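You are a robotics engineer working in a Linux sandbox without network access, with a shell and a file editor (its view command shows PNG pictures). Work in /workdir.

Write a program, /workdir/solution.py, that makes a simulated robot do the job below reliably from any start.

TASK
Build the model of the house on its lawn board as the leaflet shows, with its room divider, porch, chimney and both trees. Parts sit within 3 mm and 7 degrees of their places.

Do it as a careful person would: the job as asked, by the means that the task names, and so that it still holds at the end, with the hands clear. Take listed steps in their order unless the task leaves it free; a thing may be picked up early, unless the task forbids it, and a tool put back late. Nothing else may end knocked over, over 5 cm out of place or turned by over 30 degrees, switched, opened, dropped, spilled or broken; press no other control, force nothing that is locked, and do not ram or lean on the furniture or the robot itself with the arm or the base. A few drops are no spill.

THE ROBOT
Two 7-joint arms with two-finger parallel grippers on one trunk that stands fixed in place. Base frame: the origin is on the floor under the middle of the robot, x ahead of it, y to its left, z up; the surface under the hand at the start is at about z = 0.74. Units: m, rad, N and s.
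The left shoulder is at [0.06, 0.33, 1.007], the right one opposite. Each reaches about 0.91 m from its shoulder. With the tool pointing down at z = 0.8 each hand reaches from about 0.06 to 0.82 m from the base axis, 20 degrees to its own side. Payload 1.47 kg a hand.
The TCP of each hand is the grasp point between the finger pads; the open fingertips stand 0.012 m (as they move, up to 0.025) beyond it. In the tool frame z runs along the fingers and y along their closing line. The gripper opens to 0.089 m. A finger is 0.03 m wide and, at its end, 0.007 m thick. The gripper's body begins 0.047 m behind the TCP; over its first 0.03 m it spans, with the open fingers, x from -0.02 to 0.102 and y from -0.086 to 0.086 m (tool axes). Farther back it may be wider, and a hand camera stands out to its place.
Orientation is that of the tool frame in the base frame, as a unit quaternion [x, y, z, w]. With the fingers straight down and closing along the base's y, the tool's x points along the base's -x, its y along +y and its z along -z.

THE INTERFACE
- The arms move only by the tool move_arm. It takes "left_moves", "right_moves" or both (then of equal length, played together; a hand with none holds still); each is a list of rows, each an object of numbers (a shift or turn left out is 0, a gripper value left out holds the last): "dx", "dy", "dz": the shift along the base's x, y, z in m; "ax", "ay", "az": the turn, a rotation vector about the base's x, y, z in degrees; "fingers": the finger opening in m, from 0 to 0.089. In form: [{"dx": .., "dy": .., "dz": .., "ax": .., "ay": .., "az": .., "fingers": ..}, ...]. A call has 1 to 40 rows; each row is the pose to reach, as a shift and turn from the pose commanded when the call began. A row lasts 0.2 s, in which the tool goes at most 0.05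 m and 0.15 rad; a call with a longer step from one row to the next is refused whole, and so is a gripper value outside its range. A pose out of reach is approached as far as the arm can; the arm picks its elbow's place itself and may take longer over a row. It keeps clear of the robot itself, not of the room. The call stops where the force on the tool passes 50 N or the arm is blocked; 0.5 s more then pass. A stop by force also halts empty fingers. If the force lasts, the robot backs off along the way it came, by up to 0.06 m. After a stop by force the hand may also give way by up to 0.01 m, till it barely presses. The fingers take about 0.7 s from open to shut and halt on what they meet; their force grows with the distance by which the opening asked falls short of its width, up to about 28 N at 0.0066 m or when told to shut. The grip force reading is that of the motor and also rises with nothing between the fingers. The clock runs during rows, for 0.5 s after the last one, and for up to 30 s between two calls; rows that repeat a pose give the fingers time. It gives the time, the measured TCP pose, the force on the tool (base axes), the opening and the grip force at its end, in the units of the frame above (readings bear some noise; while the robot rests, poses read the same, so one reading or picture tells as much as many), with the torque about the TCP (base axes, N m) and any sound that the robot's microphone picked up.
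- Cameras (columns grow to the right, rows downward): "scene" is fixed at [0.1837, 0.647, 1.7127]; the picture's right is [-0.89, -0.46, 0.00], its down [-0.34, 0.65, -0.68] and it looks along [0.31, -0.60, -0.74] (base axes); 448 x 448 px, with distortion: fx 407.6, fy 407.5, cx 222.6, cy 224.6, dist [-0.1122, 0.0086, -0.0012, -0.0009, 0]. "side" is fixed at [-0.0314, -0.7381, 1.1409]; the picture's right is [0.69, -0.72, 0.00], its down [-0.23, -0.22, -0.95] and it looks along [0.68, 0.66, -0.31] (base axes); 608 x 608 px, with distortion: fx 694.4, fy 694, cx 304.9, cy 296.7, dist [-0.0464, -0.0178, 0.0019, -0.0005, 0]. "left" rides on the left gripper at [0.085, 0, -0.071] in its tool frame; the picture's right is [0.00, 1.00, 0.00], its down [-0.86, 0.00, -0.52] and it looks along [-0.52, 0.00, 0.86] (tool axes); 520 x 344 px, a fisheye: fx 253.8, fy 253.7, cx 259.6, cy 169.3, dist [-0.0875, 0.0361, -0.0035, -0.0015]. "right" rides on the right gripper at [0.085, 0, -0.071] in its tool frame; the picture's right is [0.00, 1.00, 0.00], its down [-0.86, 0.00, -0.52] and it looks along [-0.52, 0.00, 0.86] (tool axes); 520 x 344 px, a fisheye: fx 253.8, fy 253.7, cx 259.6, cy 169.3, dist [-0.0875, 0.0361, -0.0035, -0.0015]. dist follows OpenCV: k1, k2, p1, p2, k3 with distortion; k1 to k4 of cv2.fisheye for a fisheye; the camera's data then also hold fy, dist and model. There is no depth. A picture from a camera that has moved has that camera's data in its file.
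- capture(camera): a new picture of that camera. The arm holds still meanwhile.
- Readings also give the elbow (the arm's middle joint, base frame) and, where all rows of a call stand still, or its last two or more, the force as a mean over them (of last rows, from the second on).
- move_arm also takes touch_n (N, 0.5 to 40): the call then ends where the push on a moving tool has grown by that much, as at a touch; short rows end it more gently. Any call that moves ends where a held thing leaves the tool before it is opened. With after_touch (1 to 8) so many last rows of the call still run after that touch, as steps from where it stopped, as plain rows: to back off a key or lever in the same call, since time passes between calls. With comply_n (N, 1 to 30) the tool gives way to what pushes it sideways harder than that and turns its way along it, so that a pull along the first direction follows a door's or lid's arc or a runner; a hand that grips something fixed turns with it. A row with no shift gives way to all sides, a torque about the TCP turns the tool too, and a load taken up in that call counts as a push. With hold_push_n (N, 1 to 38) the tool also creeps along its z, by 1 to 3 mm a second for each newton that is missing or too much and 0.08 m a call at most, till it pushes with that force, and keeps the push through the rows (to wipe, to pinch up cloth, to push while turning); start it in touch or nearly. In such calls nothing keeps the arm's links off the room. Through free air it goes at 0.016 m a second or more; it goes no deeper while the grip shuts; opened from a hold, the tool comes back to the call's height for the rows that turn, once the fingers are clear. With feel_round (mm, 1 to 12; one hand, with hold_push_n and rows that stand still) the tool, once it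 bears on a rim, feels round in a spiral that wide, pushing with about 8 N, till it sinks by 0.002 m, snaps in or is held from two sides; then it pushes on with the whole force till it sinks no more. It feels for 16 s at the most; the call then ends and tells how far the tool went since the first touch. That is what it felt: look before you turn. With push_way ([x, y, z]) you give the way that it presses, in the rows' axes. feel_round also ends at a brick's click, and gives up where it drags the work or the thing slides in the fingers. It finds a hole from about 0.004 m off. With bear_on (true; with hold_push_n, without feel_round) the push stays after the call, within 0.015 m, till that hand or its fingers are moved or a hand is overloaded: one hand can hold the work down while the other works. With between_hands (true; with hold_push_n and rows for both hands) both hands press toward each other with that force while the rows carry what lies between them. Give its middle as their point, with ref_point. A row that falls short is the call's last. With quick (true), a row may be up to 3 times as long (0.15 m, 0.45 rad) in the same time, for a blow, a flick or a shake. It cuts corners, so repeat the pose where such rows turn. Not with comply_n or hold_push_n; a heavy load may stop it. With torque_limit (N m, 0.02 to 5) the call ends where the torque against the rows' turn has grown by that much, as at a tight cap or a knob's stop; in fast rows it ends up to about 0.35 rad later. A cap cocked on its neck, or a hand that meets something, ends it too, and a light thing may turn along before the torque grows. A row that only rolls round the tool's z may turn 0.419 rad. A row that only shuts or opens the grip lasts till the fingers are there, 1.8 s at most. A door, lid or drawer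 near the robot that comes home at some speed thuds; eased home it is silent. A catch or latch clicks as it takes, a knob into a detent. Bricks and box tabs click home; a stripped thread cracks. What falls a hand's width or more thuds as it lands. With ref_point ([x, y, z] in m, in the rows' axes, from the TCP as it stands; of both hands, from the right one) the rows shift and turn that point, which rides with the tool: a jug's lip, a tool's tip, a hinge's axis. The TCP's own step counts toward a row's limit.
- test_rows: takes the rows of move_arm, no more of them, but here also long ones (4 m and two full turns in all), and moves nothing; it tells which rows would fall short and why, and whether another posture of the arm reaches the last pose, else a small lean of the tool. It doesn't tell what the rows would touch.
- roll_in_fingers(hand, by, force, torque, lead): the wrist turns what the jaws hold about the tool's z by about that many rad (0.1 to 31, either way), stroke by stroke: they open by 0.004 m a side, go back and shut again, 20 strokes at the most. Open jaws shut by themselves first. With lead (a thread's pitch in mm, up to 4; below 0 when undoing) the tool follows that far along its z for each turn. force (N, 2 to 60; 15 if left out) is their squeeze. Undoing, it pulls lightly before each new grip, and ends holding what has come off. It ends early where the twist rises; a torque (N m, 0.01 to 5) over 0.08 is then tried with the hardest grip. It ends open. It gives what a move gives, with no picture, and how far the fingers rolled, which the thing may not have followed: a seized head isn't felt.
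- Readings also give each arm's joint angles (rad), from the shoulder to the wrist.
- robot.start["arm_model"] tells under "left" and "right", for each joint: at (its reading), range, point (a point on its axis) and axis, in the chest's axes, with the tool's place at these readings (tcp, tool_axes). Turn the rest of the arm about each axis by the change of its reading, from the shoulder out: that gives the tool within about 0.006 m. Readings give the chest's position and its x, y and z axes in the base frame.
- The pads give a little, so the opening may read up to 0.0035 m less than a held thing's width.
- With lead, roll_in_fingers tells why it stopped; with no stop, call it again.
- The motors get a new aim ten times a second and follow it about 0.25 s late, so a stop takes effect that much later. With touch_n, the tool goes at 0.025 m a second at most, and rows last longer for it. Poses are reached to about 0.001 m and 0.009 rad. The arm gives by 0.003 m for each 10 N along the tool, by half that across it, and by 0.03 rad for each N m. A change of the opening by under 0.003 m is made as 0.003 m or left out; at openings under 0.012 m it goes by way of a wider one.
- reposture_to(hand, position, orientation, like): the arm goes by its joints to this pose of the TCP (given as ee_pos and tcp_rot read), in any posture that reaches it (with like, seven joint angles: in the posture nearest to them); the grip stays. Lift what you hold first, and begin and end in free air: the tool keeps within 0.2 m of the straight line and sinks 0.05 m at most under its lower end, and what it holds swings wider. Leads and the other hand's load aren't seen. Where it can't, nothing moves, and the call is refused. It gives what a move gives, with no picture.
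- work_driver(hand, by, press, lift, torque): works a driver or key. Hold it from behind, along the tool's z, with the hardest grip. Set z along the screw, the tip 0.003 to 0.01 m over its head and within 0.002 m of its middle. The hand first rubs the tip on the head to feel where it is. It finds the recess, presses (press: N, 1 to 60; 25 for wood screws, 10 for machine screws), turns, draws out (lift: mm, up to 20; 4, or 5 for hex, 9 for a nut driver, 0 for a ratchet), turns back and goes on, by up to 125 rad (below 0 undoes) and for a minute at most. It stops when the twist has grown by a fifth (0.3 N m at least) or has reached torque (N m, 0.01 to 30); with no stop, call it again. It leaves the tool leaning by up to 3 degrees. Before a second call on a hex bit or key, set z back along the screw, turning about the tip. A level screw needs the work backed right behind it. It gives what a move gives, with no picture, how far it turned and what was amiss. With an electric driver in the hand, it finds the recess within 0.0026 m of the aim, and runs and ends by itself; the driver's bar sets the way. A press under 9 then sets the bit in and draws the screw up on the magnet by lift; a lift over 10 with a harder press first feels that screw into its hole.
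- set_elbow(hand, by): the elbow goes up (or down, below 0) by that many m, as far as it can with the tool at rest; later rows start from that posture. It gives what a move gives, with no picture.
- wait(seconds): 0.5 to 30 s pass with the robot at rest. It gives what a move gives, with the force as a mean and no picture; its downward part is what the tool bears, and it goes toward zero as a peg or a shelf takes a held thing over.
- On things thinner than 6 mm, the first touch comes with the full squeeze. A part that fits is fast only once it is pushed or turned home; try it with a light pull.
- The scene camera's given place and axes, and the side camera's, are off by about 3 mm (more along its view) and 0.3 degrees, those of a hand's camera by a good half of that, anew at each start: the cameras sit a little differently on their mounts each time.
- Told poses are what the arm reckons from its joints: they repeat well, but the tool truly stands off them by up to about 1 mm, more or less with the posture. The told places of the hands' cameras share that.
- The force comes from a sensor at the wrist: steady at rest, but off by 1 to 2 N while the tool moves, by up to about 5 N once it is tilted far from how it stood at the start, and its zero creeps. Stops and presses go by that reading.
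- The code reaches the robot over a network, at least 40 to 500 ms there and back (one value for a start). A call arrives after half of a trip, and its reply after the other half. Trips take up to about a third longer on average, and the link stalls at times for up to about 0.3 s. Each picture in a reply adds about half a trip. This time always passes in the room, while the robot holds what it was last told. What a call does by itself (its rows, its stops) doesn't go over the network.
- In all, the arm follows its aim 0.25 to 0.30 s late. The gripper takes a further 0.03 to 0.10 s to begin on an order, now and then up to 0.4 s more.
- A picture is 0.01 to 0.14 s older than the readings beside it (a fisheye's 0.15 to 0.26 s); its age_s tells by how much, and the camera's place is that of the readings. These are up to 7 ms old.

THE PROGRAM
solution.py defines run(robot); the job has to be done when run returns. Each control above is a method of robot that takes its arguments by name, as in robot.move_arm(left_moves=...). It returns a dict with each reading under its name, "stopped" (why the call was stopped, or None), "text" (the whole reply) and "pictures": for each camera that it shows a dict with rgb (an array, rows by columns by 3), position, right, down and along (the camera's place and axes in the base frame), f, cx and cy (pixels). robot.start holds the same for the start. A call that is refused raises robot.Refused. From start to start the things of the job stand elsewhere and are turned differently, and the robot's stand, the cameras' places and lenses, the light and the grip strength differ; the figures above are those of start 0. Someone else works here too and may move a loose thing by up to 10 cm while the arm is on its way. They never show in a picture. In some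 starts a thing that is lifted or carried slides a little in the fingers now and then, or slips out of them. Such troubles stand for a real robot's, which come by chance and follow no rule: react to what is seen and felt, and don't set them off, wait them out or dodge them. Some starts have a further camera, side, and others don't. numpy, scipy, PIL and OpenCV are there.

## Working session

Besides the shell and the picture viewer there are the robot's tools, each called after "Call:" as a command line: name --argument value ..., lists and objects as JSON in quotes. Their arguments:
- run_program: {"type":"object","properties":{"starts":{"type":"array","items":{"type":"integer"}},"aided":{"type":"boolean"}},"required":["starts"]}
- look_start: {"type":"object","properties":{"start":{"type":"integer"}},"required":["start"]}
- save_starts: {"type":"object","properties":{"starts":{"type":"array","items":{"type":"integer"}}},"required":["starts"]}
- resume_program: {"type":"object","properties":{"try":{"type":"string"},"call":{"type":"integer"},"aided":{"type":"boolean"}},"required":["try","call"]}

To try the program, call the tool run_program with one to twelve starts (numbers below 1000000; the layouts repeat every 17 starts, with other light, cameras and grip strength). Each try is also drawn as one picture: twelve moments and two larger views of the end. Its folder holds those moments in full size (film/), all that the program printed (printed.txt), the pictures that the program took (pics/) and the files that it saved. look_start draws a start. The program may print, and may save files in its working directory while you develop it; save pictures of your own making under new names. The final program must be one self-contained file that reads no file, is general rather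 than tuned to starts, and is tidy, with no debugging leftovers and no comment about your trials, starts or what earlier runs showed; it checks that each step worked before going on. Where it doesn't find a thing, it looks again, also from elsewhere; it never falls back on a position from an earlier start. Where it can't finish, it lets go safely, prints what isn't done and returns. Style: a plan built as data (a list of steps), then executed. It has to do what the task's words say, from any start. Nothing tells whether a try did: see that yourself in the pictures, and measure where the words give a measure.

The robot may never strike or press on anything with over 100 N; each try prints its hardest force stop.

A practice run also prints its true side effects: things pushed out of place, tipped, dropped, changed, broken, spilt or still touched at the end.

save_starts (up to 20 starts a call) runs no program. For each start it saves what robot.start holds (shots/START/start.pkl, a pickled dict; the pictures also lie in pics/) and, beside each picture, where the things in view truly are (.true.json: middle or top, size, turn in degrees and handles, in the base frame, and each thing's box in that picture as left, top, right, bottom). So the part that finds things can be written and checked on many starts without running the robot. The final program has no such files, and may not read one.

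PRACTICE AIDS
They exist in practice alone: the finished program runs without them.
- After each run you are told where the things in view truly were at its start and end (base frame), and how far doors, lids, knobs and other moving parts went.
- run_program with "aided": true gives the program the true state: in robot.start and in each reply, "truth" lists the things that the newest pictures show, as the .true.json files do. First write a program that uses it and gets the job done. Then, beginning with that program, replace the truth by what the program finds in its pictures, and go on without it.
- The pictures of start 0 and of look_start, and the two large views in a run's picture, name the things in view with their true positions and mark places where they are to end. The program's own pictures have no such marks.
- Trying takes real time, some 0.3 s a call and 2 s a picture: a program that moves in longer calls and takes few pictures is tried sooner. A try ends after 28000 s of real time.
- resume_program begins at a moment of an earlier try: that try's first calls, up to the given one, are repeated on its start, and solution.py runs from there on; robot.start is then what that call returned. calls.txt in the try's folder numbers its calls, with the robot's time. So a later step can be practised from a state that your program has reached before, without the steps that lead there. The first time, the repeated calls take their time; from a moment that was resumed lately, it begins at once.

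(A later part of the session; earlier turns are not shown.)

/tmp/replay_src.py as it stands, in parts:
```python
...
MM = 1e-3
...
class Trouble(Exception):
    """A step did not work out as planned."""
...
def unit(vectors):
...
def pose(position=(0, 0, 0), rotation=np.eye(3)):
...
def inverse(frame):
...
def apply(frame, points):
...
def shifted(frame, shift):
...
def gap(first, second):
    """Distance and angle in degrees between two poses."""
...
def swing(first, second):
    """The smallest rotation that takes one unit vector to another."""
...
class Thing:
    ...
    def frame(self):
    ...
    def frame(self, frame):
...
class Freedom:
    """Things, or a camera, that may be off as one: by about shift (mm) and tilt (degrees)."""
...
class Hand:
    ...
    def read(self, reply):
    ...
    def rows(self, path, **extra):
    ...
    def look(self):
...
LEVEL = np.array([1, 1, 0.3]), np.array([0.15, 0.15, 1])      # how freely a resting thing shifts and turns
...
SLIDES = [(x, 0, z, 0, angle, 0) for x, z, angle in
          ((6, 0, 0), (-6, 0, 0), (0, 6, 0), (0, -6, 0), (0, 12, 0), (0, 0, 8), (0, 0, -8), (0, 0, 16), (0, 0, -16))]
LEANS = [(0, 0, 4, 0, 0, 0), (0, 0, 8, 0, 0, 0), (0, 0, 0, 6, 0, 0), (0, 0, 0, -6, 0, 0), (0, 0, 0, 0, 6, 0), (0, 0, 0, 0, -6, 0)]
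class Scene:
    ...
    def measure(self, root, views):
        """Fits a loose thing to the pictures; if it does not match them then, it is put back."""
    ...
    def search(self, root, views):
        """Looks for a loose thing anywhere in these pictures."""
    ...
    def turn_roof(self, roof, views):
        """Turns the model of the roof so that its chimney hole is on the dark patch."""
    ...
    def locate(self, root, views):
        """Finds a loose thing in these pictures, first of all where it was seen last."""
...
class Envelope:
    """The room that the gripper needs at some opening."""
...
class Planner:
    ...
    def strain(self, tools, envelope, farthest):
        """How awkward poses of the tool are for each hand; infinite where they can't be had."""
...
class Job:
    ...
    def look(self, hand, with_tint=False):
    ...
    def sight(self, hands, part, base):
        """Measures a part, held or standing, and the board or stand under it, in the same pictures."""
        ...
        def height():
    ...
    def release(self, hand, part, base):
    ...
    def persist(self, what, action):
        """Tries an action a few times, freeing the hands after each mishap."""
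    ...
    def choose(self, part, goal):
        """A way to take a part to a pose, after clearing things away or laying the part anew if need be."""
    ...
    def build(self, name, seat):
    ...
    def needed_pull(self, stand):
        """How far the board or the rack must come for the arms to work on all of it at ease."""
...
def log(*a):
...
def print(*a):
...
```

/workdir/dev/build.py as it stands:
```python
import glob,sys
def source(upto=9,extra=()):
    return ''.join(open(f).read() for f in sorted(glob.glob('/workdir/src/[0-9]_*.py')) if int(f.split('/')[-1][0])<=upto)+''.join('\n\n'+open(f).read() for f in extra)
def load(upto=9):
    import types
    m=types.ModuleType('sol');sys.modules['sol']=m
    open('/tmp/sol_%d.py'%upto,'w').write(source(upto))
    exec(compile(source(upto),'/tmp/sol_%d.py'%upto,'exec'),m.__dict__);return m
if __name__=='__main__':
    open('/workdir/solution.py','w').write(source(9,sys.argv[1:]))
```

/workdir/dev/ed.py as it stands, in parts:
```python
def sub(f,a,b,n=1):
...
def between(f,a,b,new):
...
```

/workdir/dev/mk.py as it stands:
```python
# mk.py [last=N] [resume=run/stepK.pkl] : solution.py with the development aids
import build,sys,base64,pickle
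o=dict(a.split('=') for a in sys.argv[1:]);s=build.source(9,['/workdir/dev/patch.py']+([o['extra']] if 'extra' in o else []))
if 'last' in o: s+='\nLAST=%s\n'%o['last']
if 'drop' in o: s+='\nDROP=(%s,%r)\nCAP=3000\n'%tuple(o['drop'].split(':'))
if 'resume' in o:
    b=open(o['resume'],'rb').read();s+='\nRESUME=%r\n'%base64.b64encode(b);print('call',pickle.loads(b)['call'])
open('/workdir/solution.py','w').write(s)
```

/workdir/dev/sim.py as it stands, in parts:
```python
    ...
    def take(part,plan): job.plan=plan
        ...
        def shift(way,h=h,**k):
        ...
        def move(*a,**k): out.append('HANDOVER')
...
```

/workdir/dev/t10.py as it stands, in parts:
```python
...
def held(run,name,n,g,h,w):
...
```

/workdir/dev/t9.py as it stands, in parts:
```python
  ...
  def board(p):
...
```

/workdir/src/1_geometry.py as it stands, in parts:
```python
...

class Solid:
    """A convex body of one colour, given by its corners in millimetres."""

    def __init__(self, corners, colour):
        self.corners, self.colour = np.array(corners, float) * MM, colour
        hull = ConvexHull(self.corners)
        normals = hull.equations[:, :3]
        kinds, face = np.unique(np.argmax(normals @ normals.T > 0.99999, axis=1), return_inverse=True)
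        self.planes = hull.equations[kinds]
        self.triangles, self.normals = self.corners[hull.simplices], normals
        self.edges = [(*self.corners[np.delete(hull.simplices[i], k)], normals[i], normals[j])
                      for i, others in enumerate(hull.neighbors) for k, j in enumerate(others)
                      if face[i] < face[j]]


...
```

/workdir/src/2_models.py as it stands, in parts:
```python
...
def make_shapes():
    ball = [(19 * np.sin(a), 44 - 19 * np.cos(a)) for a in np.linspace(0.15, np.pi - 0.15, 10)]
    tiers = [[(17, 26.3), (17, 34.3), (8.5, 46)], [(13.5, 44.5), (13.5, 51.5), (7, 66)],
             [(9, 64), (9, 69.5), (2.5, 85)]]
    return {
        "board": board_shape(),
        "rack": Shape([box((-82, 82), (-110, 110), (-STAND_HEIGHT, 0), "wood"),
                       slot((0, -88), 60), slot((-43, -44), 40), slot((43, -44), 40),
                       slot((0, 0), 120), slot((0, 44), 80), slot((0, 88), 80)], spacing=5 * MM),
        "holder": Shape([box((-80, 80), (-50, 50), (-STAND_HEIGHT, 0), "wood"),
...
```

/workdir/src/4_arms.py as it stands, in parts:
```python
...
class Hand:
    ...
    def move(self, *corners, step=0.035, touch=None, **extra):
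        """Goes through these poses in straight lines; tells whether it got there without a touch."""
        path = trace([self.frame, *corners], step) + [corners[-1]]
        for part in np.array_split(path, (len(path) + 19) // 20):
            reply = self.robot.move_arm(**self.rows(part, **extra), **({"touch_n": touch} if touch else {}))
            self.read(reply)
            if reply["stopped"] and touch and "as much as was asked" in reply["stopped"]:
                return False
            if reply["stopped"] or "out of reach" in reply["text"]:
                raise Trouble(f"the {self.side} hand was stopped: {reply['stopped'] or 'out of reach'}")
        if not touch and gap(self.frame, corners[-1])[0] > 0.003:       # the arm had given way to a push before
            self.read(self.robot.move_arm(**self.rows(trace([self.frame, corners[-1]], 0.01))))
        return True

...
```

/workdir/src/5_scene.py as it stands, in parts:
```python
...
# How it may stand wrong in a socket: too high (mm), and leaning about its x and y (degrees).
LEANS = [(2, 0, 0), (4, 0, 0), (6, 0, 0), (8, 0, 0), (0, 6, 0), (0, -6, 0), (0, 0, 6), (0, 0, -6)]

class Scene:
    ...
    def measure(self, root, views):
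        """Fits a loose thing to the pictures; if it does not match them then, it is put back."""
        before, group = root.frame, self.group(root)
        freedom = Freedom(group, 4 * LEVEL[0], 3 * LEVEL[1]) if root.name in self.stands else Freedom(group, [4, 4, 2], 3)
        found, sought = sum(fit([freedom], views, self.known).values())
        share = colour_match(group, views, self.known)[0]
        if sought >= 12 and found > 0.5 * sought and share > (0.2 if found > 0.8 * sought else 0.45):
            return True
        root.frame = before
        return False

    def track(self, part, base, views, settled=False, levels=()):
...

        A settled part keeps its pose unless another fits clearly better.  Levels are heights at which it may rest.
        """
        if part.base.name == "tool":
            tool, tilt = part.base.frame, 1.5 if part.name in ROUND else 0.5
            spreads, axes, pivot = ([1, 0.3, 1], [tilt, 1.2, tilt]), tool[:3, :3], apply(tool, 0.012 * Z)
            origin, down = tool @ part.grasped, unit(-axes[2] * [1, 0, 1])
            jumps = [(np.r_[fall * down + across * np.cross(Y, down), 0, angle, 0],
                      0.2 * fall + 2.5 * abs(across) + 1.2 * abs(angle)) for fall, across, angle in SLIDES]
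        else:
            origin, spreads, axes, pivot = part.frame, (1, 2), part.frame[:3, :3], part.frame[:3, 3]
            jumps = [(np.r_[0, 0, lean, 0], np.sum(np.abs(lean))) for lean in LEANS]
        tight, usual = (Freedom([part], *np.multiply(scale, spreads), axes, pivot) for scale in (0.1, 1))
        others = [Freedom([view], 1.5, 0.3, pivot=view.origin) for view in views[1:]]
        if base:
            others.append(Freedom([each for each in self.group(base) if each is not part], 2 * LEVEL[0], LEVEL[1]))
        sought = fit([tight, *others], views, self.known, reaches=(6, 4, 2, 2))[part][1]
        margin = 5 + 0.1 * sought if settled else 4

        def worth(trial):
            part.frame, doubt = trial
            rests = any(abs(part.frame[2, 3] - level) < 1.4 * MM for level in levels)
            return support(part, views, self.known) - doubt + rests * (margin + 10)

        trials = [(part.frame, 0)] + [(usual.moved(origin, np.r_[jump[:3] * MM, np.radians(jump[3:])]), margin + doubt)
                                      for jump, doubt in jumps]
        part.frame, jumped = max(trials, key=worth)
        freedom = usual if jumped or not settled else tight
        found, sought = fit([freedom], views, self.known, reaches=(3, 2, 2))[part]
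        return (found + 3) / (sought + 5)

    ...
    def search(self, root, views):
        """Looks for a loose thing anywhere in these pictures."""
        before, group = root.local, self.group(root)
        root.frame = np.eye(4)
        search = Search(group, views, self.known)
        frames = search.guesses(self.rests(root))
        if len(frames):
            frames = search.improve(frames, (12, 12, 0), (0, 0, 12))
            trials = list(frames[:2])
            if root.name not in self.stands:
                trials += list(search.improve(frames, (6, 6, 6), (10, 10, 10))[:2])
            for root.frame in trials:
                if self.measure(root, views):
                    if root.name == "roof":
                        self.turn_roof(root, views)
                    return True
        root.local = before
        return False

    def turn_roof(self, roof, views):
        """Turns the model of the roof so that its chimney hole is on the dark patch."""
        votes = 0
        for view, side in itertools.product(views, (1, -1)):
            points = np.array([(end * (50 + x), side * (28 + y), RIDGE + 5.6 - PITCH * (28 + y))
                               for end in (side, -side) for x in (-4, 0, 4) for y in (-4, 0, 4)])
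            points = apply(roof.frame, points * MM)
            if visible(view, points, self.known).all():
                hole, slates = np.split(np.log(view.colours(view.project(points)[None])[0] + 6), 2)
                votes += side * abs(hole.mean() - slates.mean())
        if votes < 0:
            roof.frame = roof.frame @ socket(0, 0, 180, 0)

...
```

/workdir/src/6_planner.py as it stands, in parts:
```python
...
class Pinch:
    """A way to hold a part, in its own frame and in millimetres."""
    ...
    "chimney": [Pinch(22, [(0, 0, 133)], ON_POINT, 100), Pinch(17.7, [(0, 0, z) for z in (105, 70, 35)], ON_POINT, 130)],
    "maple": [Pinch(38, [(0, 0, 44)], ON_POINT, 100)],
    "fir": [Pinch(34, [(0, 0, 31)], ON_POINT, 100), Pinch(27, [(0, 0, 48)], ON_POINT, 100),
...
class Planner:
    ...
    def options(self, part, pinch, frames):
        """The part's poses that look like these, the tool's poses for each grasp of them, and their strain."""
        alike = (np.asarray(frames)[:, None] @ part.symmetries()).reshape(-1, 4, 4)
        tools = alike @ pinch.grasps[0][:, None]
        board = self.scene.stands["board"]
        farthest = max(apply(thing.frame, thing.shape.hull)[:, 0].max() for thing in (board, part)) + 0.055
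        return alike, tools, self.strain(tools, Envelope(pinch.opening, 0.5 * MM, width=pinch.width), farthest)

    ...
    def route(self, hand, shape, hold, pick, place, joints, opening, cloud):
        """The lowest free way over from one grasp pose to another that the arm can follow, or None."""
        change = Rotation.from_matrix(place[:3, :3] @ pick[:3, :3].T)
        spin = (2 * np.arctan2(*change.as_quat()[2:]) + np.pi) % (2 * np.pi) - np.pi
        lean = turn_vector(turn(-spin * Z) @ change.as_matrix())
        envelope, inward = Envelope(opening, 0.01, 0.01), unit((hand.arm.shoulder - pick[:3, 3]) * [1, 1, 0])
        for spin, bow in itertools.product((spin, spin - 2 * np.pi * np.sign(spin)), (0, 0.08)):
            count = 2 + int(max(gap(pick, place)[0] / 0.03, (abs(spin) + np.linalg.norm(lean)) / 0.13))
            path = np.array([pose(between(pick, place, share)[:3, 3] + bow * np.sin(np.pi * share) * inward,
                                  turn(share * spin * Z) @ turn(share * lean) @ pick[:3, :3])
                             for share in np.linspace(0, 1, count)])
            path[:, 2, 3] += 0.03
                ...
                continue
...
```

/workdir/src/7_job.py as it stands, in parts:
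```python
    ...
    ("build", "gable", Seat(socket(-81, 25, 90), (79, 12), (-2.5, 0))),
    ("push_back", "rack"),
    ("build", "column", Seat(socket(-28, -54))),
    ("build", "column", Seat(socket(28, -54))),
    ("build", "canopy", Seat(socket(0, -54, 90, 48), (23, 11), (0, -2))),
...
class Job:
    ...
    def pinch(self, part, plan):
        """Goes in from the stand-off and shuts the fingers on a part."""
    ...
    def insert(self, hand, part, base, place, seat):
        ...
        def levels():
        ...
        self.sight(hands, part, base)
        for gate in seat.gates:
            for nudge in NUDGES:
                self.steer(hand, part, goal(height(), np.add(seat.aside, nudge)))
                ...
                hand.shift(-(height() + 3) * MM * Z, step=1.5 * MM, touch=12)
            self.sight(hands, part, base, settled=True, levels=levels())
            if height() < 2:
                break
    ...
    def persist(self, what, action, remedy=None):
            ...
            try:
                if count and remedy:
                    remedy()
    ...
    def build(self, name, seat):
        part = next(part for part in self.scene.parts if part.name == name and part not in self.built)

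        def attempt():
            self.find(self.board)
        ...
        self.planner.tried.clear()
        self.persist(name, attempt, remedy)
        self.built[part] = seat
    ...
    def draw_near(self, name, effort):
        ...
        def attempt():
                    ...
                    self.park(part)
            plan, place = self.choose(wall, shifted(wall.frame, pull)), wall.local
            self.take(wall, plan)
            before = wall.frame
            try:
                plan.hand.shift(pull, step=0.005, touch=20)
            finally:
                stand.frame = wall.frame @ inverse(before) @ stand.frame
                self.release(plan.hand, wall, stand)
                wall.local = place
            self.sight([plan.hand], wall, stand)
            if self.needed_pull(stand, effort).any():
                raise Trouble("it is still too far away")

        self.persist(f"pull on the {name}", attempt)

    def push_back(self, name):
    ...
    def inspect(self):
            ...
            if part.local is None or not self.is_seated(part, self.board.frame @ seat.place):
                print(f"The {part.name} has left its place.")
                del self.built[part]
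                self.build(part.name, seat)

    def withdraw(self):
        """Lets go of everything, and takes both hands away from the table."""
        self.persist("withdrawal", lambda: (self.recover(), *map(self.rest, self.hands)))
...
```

```bash
cd /workdir/dev; cat > post.py <<'E'
import glob,re,sys,numpy as np,collections
np.set_printoptions(precision=1,suppress=True,linewidth=200)
D=collections.defaultdict(list)
num=lambda s:[float(x) for x in re.findall(r'-?\d+\.?\d*',s)]
for a in sys.argv[1:]:
  for f in sorted(glob.glob('/workdir/runs/%s*/log.txt'%a)):
    L=open(f).read().split('\n');opened=False;held=None
    for k,l in enumerate(L):
        if ' grip ' in l: opened=not re.search(r'grip . 0 ',l)
        m=re.search(r' sight ([\d.]+) (.*) on board \[(.*?)\] lean \[(.*?)\] yaw \S+ (?:true\[(.*?)\] t(\d+))?',l)
        if m:
            b=[x for x in L[k-2:k] if '| board' in x]
            bt=re.findall(r'true\[(.*?)\]',b[-1])[-1] if b and 'true' in b[-1].split('| board')[1] else None
            row=[float(m[1]),num(m[3])[2],np.hypot(*num(m[4])),(num(m[5])[2]-num(bt)[2]) if m[5] and bt else np.nan]
            if opened and held and held[0]==m[2]: D[m[2]].append(held[1]+row);held=None
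            elif not opened: held=(m[2],row)
for n,v in D.items():
    v=np.array(v);print('%-13s'%n,len(v),'held: share,z,lean,dz',np.nanmedian(v[:,:4],0),'sd',np.nanstd(v[:,1]).round(1),'max z',v[:,1].max(),'| free',np.nanmedian(v[:,4:],0),'sd',np.nanstd(v[:,5]).round(1),'z range',v[:,5].min(),v[:,5].max(),'minshare',v[:,4].min(),'maxlean',v[:,6].max().round(1))
E
python3 post.py 012 013; grep -n "inhand column\|sight .* column\|TAKE column" ../runs/013_start16/log.txt | sed -n 1,22p | cut -c1-150
```

```text
divider       24 held: share,z,lean,dz [ 0.9 -8.   0.2 -1. ] sd 0.2 max z -7.3 | free [ 1.  -8.   0.3 -0. ] sd 0.2 z range -8.5 -7.5 minshare 0.9 maxlean 0.6
door          22 held: share,z,lean,dz [ 0.7 -8.4  0.3 -1.5] sd 0.5 max z -6.8 | free [ 0.9 -8.   0.8 -1.1] sd 0.3 z range -8.5 -7.6 minshare 0.8 maxlean 1.4
doorway wall  21 held: share,z,lean,dz [ 0.9 -8.1  0.2 -0.5] sd 0.4 max z -6.6 | free [ 1.  -7.9  0.2 -0.5] sd 0.2 z range -8.2 -7.3 minshare 0.93 maxlean 0.3
window wall   20 held: share,z,lean,dz [ 1.  -7.8  0.2 -0.4] sd 0.4 max z -7.1 | free [ 1.  -7.8  0.2 -0.3] sd 0.3 z range -8.5 -6.9 minshare 0.96 maxlean 0.6
gable         40 held: share,z,lean,dz [ 0.9 -7.4  0.2  0.2] sd 0.3 max z -6.7 | free [ 1.  -7.5  0.3  0.1] sd 0.3 z range -7.9 -6.9 minshare 0.92 maxlean 0.8
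column        38 held: share,z,lean,dz [ 0.5 -8.2  0.3 -0.2] sd 0.4 max z -7.1 | free [ 0.7 -7.9  0.3  0. ] sd 0.4 z range -8.3 -5.9 minshare 0.59 maxlean 0.7
canopy        17 held: share,z,lean,dz [ 0.8 46.9  0.3 -1.3] sd 0.6 max z 47.9 | free [ 0.9 47.6  1.  -0.6] sd 0.2 z range 47.3 47.9 minshare 0.88 maxlean 2.8
roof          16 held: share,z,lean,dz [ 0.9 56.   0.2  0.5] sd 0.6 max z 57.3 | free [ 0.9 55.6  0.2  0.1] sd 0.3 z range 55.1 56.0 minshare 0.87 maxlean 0.3
chimney       14 held: share,z,lean,dz [ 0.5 -7.8  0.4 -0.2] sd 0.9 max z -6.1 | free [ 0.9 -7.9  0.4 -0. ] sd 0.4 z range -8.8 -7.2 minshare 0.62 maxlean 1.1
maple         14 held: share,z,lean,dz [ 0.6 -6.8  0.3  0.2] sd 0.3 max z -6.4 | free [ 1.  -7.1  0.5  0.3] sd 0.6 z range -7.3 -4.9 minshare 0.91 maxlean 1.5
fir           12 held: share,z,lean,dz [ 0.8 -8.1  0.3 -0.4] sd 0.4 max z -7.7 | free [ 0.9 -8.1  0.3 -0.5] sd 0.3 z range -8.9 -7.8 minshare 0.86 maxlean 1.5
364: 269   364 TAKE column right tilt 0/0 stretch 0.41/0.73 hold [-0.   0.  57.7] to [474.5  27.5 752.9]
381: 286   388   inhand column true [ 0.6 -0.9  0.1] est [-0.2  0.  -0.1] [-0.5 -0.   0. ] tilt 0 0
382: 286   388  sight 0.51 column on board [-27.5 -55.1  53.4] lean [-0.5  0.4] yaw -0.2 true[-0.8 -1.   0.3] t0
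387: 290   393   inhand column true [ 0.5 -0.5  0.3] est [-0.2  0.  -0.1] [-0.5 -0.   0. ] tilt 1 1
388: 290   393  sight 0.39 column on board [-28.1 -53.9   4. ] lean [0.1 0.1] yaw -0.2 true[-0.7 -0.5  0.4] t1
397: 297   402   inhand column true [ 0.  -0.8  0.4] est [-0.2  0.  -0.1] [-0.5 -0.   0. ] tilt 1 1
398: 297   402  sight 0.52 column on board [-27.8 -53.7  -7.8] lean [ 0.1 -0.1] yaw -0.1 true[-0.2 -0.8  0.5] t1
403: 301   406  sight 0.65 column on board [-28. -54.  -8.] lean [-0.1 -0.5] yaw -0.0 true[-0.9 -0.7 -0.1] t0
405: 301   406 TAKE column right tilt 20/20 stretch 0.34/0.60 hold [-4.  -2.3 56.8] to [475.6 -28.7 752. ]
422: 318   429   inhand column true [ 0.5 -0.6  0.3] est [ 0.5 -0.3  0.1] [0.6 3.4 0.1] tilt 1 0
423: 318   429  sight 0.61 column on board [ 29.3 -49.8  43.6] lean [-0.1 -3.3] yaw 45.1 true[-0.1 -0.3  0.2] t1
431: 325   437   inhand column true [ 0.7 -0.3 -0.2] est [ 0.5 -0.3  0.1] [0.6 3.4 0.1] tilt 3 4
432: 325   437  sight 0.54 column on board [ 27.8 -55.    4. ] lean [-0.1  0.5] yaw 45.1 true[-0.   0.  -0.3] t3
441: 332   445   inhand column true [ 0.2 -0.8 -0.7] est [ 0.5 -0.3  0.1] [0.6 3.4 0.1] tilt 2 3
442: 332   445  sight 0.32 column on board [ 28.3 -53.3   0.6] lean [-0. -0.] yaw 45.1 true[ 0.4 -0.6 -0.7] t2
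446: 335   448   inhand column true [ 0.9 -0.6  0.1] est [ 0.2 -0.3  0.4] [ 0.3  3.2 -0. ] tilt 2 3
447: 335   448  sight 0.40 column on board [ 29.2 -53.5   5.9] lean [-0.2  0.3] yaw 45.2 true[-0.6 -0.1 -0.5] t2
453: 339   452   inhand column true [ 0.8 -0.1 -0.6] est [ 0.2 -0.3  0.4] [ 0.3  3.2 -0. ] tilt 2 3
454: 339   452  sight 0.27 column on board [ 27.6 -53.9   0.2] lean [-0.1 -0.2] yaw 45.2 true[-0.2  0.3 -1.1] t2
458: 342   455   inhand column true [ 0.6 -0.3  0.4] est [ 0.3 -0.4  0.7] [ 0.4  3.5 -0. ] tilt 2 3
459: 342   455  sight 0.61 column on board [ 27.6 -53.4   6. ] lean [-0.1 -0.6] yaw 45.2 true[-0.1  0.2 -0.3] t2
468: 349   462   inhand column true [ 0.5 -0.2 -0.4] est [ 0.3 -0.4  0.7] [ 0.3  3.5 -0. ] tilt 3 3
```

```bash
cd /workdir/dev; export OMP_NUM_THREADS=1 OPENBLAS_NUM_THREADS=1; python3 bench.py 13.16:317,324,331; cat b3.py; sed -n 405,424p ../runs/013_start16/log.txt | cut -c1-200
```

```text
317 column 0.6116504854368932
324 column 0.46987951807228917
331 column 0.2702702702702703
from bench import *
import time,collections
for run in sys.argv[1:]:
    n=0
    for r in recs(run):
        if r['tool'] is None: n=0;continue
        n+=1
        if n>1: continue
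        out=[];ref=None
        for j in [(0,0,0),(4,0,0),(7,0,0),(5,0,4),(5,0,-4),(4,3,0)]:
            sc,part,base,views=rebuild(r);tool=part.base.frame
            if ref is not None: part.local=ref
            part.frame=S.shifted(S.turned(part.frame,S.about(tool[:3,1],j[2]),S.apply(tool,.012*S.Z)),1e-3*(j[0]*S.Z+j[1]*S.unit(np.cross(tool[:3,1],S.Z))))
            part.grasped=part.local;t=time.time();a=sc.track(part,base,views)
            if ref is None:
                ref=part.local;out.append('%.2f foot%s %.1fs'%(a,tool[:3,:3]@(ref-r['grasp'])[:3,3]*1e3,time.time()-t))
            else:
                e=tool[:3,:3]@(part.local-ref)[:3,3]*1e3;out.append('%.1f/%.1f'%(np.hypot(*e[:2]),e[2]) if np.linalg.norm(e)>.7 else '.')
        print(run[4:],r['call'],part.name[:6],*out,flush=True)
 301   406 TAKE column right tilt 20/20 stretch 0.34/0.60 hold [-4.  -2.3 56.8] to [475.6 -28.7 752. ]
 302   408   move l by [ 0.   0.  24.3] err [-0.6 -0.2 -0.1  0.2 -0.1  0. ] F [-1.0, -0.5, 0.6] w88.7 
 303   410   repo l [ 300.   500.  1018.5] err [ 0.5 -0.3  0.1  0.2 -0.1 -0. ] like [-0.9 -0.5  0.   2.4  0.4  1.5  0.9] got [-0.9 -0.5  0.   2.4  0.4  1.5  0.9]
 304   412   move r by [  0.    0.  143.4] err [-0.1  0.3 -0.9 -0.  -0.2 -0.1] F [-1.1, 0.6, -0.2] w20.8 
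 305   414   repo r [ 387.2 -302.1  998.5] err [-0.3 -0.5  0.4 -0.1 -0.3 -0.1] like [ 0.3 -0.6  0.   2.6 -0.4  1.1  1.3] got [ 0.3 -0.7  0.   2.6 -0.4  1.1  1.3]
 306   414   fit [306] holder [-1.3  0.1 -0.4 -0.3  0.3  0.2] [205 218] c0.88 true[-1.9 -0.1  0.2] t0
 307   416   move r by [   0.7    1.3 -149.2] err [ 0.8  1.9 -0.3 -0.   0.1  0. ] F [-1.3, 0.3, -0.7] w20.8 
 308   416   fit [308] holder [ 0.9  0.8 -0.5 -0.1 -0.2 -0.3] [312 345] c0.92 true[-1.   0.7 -0.3] t0
 308   416   fit [308] column [ 0. -0. -0.  0.  0.  0.] [28 41] c0.58 true[-1.2  0.8 -0.2] t0 | holder [ 0.  0. -0. -0. -0. -0.] [284 304] c0.92 true[-1.   0.7 -0.3] t0
 310   418   move r by [  2.4  -3.8 -10.2] err [ 0.3 -0.4 -0.7 -0.1 -0.2 -0.2] F [-1.1, 0.4, -0.8] w20.8 
 311   420   move r by [  7.1  -8.6 -32.3] err [-0.6  0.5 -0.1 -0.1 -0.2 -0.2] F [-1.2, 0.6, -0.7] w20.8 5
 312   421   grip r 0 w9.9 F [-1.1, 0.4, -0.7]
 313   423   move r by [ 0.  0. 15.] err [ 0.1 -0.3  0.1  0.   0.   0. ] F [-1.3, -0.1, -0.8] w9.9 
 314   426   move r by [ 73.8 285.5  37.2] err [ 0.3 -0.4 -0.1  0.1 -0.2  0.1] F [-1.6, 0.1, -0.6] w9.9 
 316   429   move l by [ 101.1 -313.6  -45.1] err [-0.7  0.3 -0.3 -0.2  0.1  0.1] F [-1.1, -0.6, 0.8] w88.7 
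 318   429   fit [317, 318] board [-0.7  0.7 -0.1  0.   0.   0.1] [2094 2731] c0.73 true[-1.2 -0.   0.1] t0
 318   429   fit [317, 318] column [-0.  0.  0.  0.  0.  0.] [47 79] c0.28 true[-0.7 -0.5  0.1] t1 | cam [-1.8  1.1 -1.1 -0.  -0.1  0. ] | board [-0.2  0.  -0.4 -0.1  0.1  0. ] [2197 2721] c0.74 true[
 318   429   inhand column true [ 0.5 -0.6  0.3] est [ 0.5 -0.3  0.1] [0.6 3.4 0.1] tilt 1 0
 318   429  sight 0.61 column on board [ 29.3 -49.8  43.6] lean [-0.1 -3.3] yaw 45.1 true[-0.1 -0.3  0.2] t1
 319   432   move r by [-0.9  1.3  0.4] err [ 0.2  0.6 -0.2 -0.2  0.2 -0. ] F [-1.1, 0.2, -1.0] w9.9 
```

View /workdir/view/a.png

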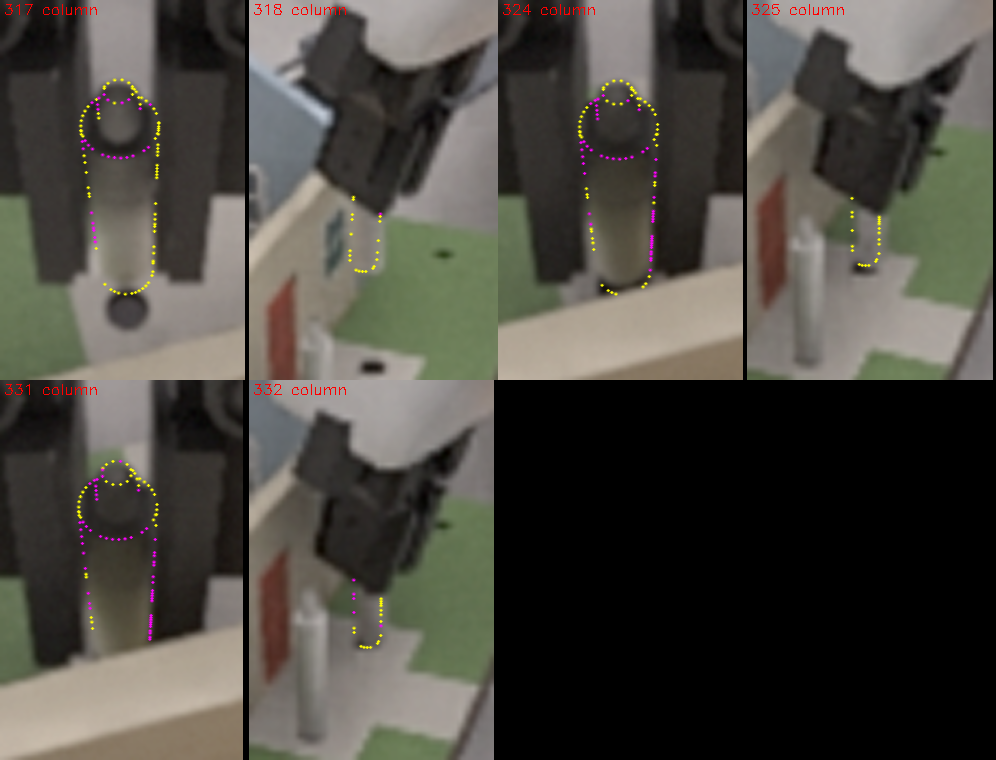

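```bash
cd /workdir/dev; cat ed.py; cat > x.py <<'E'
from ed import *
sub(G,'''class Solid:''','''def upright(frame):
    return pose(frame[:3, 3], swing(frame[:3, 2], Z) @ frame[:3, :3])


class Solid:''')
sub(M,"44 - 19 * np.cos(a)","45 - 19 * np.cos(a)")
sub(P,'Pinch(38, [(0, 0, 44)]','Pinch(38, [(0, 0, 45)]')
sub(S,'''LEANS = [(2, 0, 0), (4, 0, 0), (6, 0, 0), (8, 0, 0), (0, 6, 0), (0, -6, 0), (0, 0, 6), (0, 0, -6)]''',
'''LEANS = [size * way for size in (2, 4, 6, 8) for way in (X, Y, -Y, Z, -Z)]''')
sub(S,'''        freedom = Freedom(group, 4 * LEVEL[0], 3 * LEVEL[1]) if root.name in self.stands else Freedom(group, [4, 4, 2], 3)
''','''        freedom = Freedom(group, [4, 4, 2], 3)
        if root.name in self.stands:
            root.frame, freedom = upright(before), Freedom(group, 4 * LEVEL[0], [1, 1, 3] * LEVEL[1])
''')
sub(S,'''(0.2 if found > 0.8 * sought else 0.45):
            return True''','''(0.2 if found > 0.8 * sought else 0.45):
            if root.name == "roof":
                self.turn_roof(root, views)
            return True''')
sub(S,'''                if self.measure(root, views):
                    if root.name == "roof":
                        self.turn_roof(root, views)
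                    return True''','''                if self.measure(root, views):
                    return True''')
sub(S,"votes += side * abs(hole.mean() - slates.mean())\n        if votes < 0:","votes += side * (min(abs(hole.mean() - slates.mean()), 0.6) - 0.15)\n        if votes < -0.2:")
sub(S,'''                      0.2 * fall + 2.5 * abs(across) + 1.2 * abs(angle)) for fall, across, angle in SLIDES]''',
'''                      0.2 * fall + 2.5 * abs(across) + (1.2 if fall > 2 else 2.5) * abs(angle))
                     for fall, across, angle in SLIDES]''')
sub(S,"np.sum(np.abs(lean))) for lean in LEANS]","0.7 * np.linalg.norm(lean)) for lean in LEANS]")
sub(S,"for jump, doubt in jumps]\n","for jump, doubt in jumps if sought > 15]\n")
sub(P,'''        farthest = max(apply(thing.frame, thing.shape.hull)[:, 0].max() for thing in (board, part)) + 0.055
        return alike, tools, self.strain(tools, Envelope(pinch.opening, 0.5 * MM, width=pinch.width), farthest)''',
'''        farthest = np.maximum((alike[:, 0, :3] @ part.shape.hull.T + alike[:, 0, 3:]).max(axis=1, keepdims=True),
                              apply(board.frame, board.shape.hull)[:, 0].max()) + 0.055
        return alike, tools, self.strain(tools, Envelope(pinch.opening, 0.5 * MM, width=pinch.width), farthest)''')
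sub(P,'''        change = Rotation.from_matrix(place''','''        if np.all(np.less(gap(pick, place), (0.015, 12))):
            return [shifted(pick, 0.012 * Z), shifted(place, 0.014 * Z)]
        change = Rotation.from_matrix(place''')
sub(A,'''            if reply["stopped"] or "out of reach" in reply["text"]:
                raise Trouble(f"the {self.side} hand was stopped: {reply['stopped'] or 'out of reach'}")''',
'''            if reply["stopped"]:
                raise Trouble(f"the {self.side} hand was stopped: {reply['stopped']}")
            if "out of reach" in reply["text"]:
                back = shifted(self.frame, 0.015 * unit((self.arm.shoulder - self.frame[:3, 3]) * [1, 1, 0]) + 0.01 * Z)
                self.read(self.robot.move_arm(**self.rows([back] * 2), touch_n=5))
                raise Trouble(f"the {self.side} hand can't reach that far")''')
sub(J,'''    ("push_back", "rack"),
''','''    ("push_back", "rack"),
    ("inspect",),
''')
sub(J,"        for gate in seat.gates:\n","        for gate in [gate for gate in seat.gates if gate < height() + 20]:\n")
sub(J,'''            self.sight(hands, part, base, settled=True, levels=levels())
            if height() < 2:''','''            self.sight(hands, part, base, settled=True, levels=levels())
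            if height() < 3.5:''')
sub(J,"                if count and remedy:","                if count > 1 and remedy:")
between(J,"            plan, place = self.choose(wall","            self.sight([plan.hand], wall, stand)",'''            self.pull(wall, pull)
''') if 0 else None
sub(J,'''            plan, place = self.choose(wall, shifted(wall.frame, pull)), wall.local
            self.take(wall, plan)
            before = wall.frame
            try:
                plan.hand.shift(pull, step=0.005, touch=20)
            finally:
                stand.frame = wall.frame @ inverse(before) @ stand.frame
                self.release(plan.hand, wall, stand)
                wall.local = place
            self.sight([plan.hand], wall, stand)
            if self.needed_pull(stand, effort).any():
                raise Trouble("it is still too far away")

        self.persist(f"pull on the {name}", attempt)
''','''            self.drag(stand, wall, pull)
            if self.needed_pull(stand, effort).any():
                raise Trouble("it is still too far away")

        if not any(part.name == "roof" for part in self.built):
            self.planner.tried.clear()
            self.persist(f"pull on the {name}", attempt)

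    def drag(self, stand, wall, way):
        """Moves a board or rack by one of its walls, and leaves that wall upright."""
        plan, place = self.choose(wall, shifted(wall.frame, way)), upright(wall.local)
        self.take(wall, plan)
        hand, before = plan.hand, plan.hand.frame
        try:
            hand.shift(way + 0.004 * unit(way), step=0.005, touch=20)
            stand.frame = shifted(stand.frame, (hand.frame - before)[:3, 3] * [1, 1, 0] - 0.003 * unit(way))
            if self.scene.locate(stand, [self.look(hand)]):
                hand.move(stand.frame @ place @ inverse(wall.local), step=0.005, touch=10)
        finally:
            self.release(hand, wall, stand)
            wall.local = place
        self.sight([hand], wall, stand)
''')
sub(J,'''                print(f"The {part.name} has left its place.")
                del self.built[part]
                self.build(part.name, seat)
''','''                print(f"The {part.name} has left its place.")
                try:
                    self.place(part, seat)
                except Trouble as trouble:
                    print(f"Not done: {trouble}.")
''')
sub(J,'''        part = next(part for part in self.scene.parts if part.name == name and part not in self.built)

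        def attempt():''','''        self.place(next(part for part in self.scene.parts if part.name == name and part not in self.built), seat)

    def place(self, part, seat):
        def attempt():''')
sub(J,"self.persist(name, attempt, remedy)","self.persist(part.name, attempt, remedy)")
E
python3 x.py; grep -n "step[0-9]\|STEP\|PLAN" sim.py | head; cat sim.py
```

```text
def sub(f,a,b,n=1):
    f='/workdir/'+f;s=open(f).read(); assert s.count(a)>=1,(f,a); open(f,'w').write(s.replace(a,b,n))
def between(f,a,b,new):
    f='/workdir/'+f;s=open(f).read(); i=s.index(a); j=s.index(b,i) if b else len(s); open(f,'w').write(s[:i]+new+s[j:])
G,M,V,A,S,P,J=['src/%s.py'%n for n in ('1_geometry','2_models','3_vision','4_arms','5_scene','6_planner','7_job')]
42:    for a,*args in S.PLAN[1:-1]:
# planner-only dry run on the true layouts
import build,pickle,numpy as np,time,sys,types
from lay import truths
np.set_printoptions(precision=3,suppress=True,linewidth=200)
S=build.load(7)
NAMES={'lawn board':'board','room divider':'divider','model fir':'fir','model maple':'maple','porch canopy':'canopy','model roof':'roof','small parts holder':'holder'}
BOARD={1:(0.68,0.05),9:(0.68,-0.05)}
def setup(s):
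    job=S.Job(types.SimpleNamespace(start=pickle.load(open(f'../shots/{s}/start.pkl','rb'))));sc=job.scene
    by={t.name:t for t in sc.loose}
    if s in BOARD: by['board'].frame=S.pose((*BOARD[s],.76),S.about(S.Z,-90))
    for t in truths(s):
        k=NAMES.get(t['name'])
        if not k: continue
        sh=S.SHAPES[k];R=S.about(S.Z,t['yaw']+(90 if k=='canopy' else -90 if k=='fir' else 0))
        if t['tilt']>45: R=R@S.about(S.Y,101)
        f=S.pose(np.array(t['centre'])-R@sh.middle,R)
        if k=='divider': by['rack'].frame=f@S.pose((0,.088,.008))
        elif k=='fir':
            z=by[k].resting(R,.74+(.01 if t['centre'][2]>.762 else 0))[2,3];f[2,3]=z;by[k].frame=f
        else: by[k].frame=f
    fp=sc.cloud()[:,:2];job.area=np.array([fp.min(0),fp.max(0)])+[[0,-.14],[0,.14]]
    return job
def desc(plan):
    h=plan.hand;a,b=plan.start@plan.hold,plan.goal@plan.hold
    t=lambda f:np.degrees(np.arccos(min(1,-f[2,2])))
    return '%s%s t%.0f/%.0f s%.2f/%.2f z%.2f n%d'%(h.side[0],'' if any(plan.pinch is p[0] for p in S.PINCHES.values()) else '/w%g'%plan.pinch.across,t(a),t(b),h.arm.stretch(a),max(h.arm.stretch(b),h.arm.stretch(plan.route[-1])),plan.route[0][2,3],len(plan.route))
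if __name__=='__main__':
  for s in map(int,sys.argv[1:]):
    job=setup(s);out=[]
    def bring(part,plan,base,seat): out.append(part.name+' '+desc(plan));part.base=base;part.frame=plan.goal
    def take(part,plan): job.plan=plan
    def lay(hand,part,goal): out.append('PARK '+part.name+' '+desc(job.plan)+str(goal[:2,3]));part.frame=goal
    job.bring,job.take,job.carry,job.lay_down,job.recover=bring,take,lambda *p:None,lay,lambda:None
    job.release=lambda *a:None;job.sight=lambda *a:None;job.rest=job.fly=lambda *a:None
    S.ATTEMPTS=1
    for h in job.hands:
        def shift(way,h=h,**k):
            out.append('PULL %.2f %s'%(np.linalg.norm(way),desc(job.plan)));st=job.cur;st.frame=S.shifted(st.frame,way-.005*S.unit(way));raise StopIteration
        def move(*a,**k): out.append('HANDOVER')
        h.shift,h.move=shift,move
    for a,*args in S.PLAN[1:-1]:
        t0=time.time()
        try:
            if a=='draw_near':
                job.cur=job.scene.stands[args[0]]
            if a=='push_back':
                st=job.scene.stands[args[0]];_,p=job.pulls.pop(args[0],(0,np.zeros(3)))
                if np.linalg.norm(p)>.03: st.frame=S.shifted(st.frame,-p)
            elif a!='inspect': getattr(job,a)(*args)
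        except StopIteration: pass
        except S.Trouble as e: out.append('FAIL %s %s'%(args[0],e))
        if time.time()-t0>5: out[-1]+=' (%.0fs)'%(time.time()-t0)
    out=[o for o in out if 'PARK' in o or 'PULL' in o or 'FAIL' in o or 'HAND' in o or o.startswith(('fir','window')) or o.endswith('s)') or '/0.98' in o or '/0.99' in o]
    print(s,' | '.join(out),flush=True)
```

```bash
cd /workdir/dev; export OMP_NUM_THREADS=1 OPENBLAS_NUM_THREADS=1; python3 mk.py drop=0.4:all && python3 -c "
import ast;ast.parse(open('/workdir/solution.py').read())"; timeout 500 python3 replay.py 13.14 upto=120; grep "PRINT\|search\|CRASH\|Error" /tmp/replay.txt | head -20
```

```text
diverged at 39 reposture_to capture
  20    39  search board True [731.9  48.8 749. ] tilt 0 1.8s
  20    39  search rack True [682.4 359.1 749.1] tilt 0 3.6s
  20    39  search holder True [ 596.2 -212.   748.6] tilt 0 2.7s
  20    39  search roof True [ 780.8 -300.9  771.5] tilt 1 1.5s
  20    39  search canopy True [554.1  32.1 743.2] tilt 0 1.5s
  20    39  search maple True [ 624.  -209.5  781.4] tilt 1 1.6s
  20    39  search fir True [ 556.3 -352.5  753.9] tilt 101 1.5s
```

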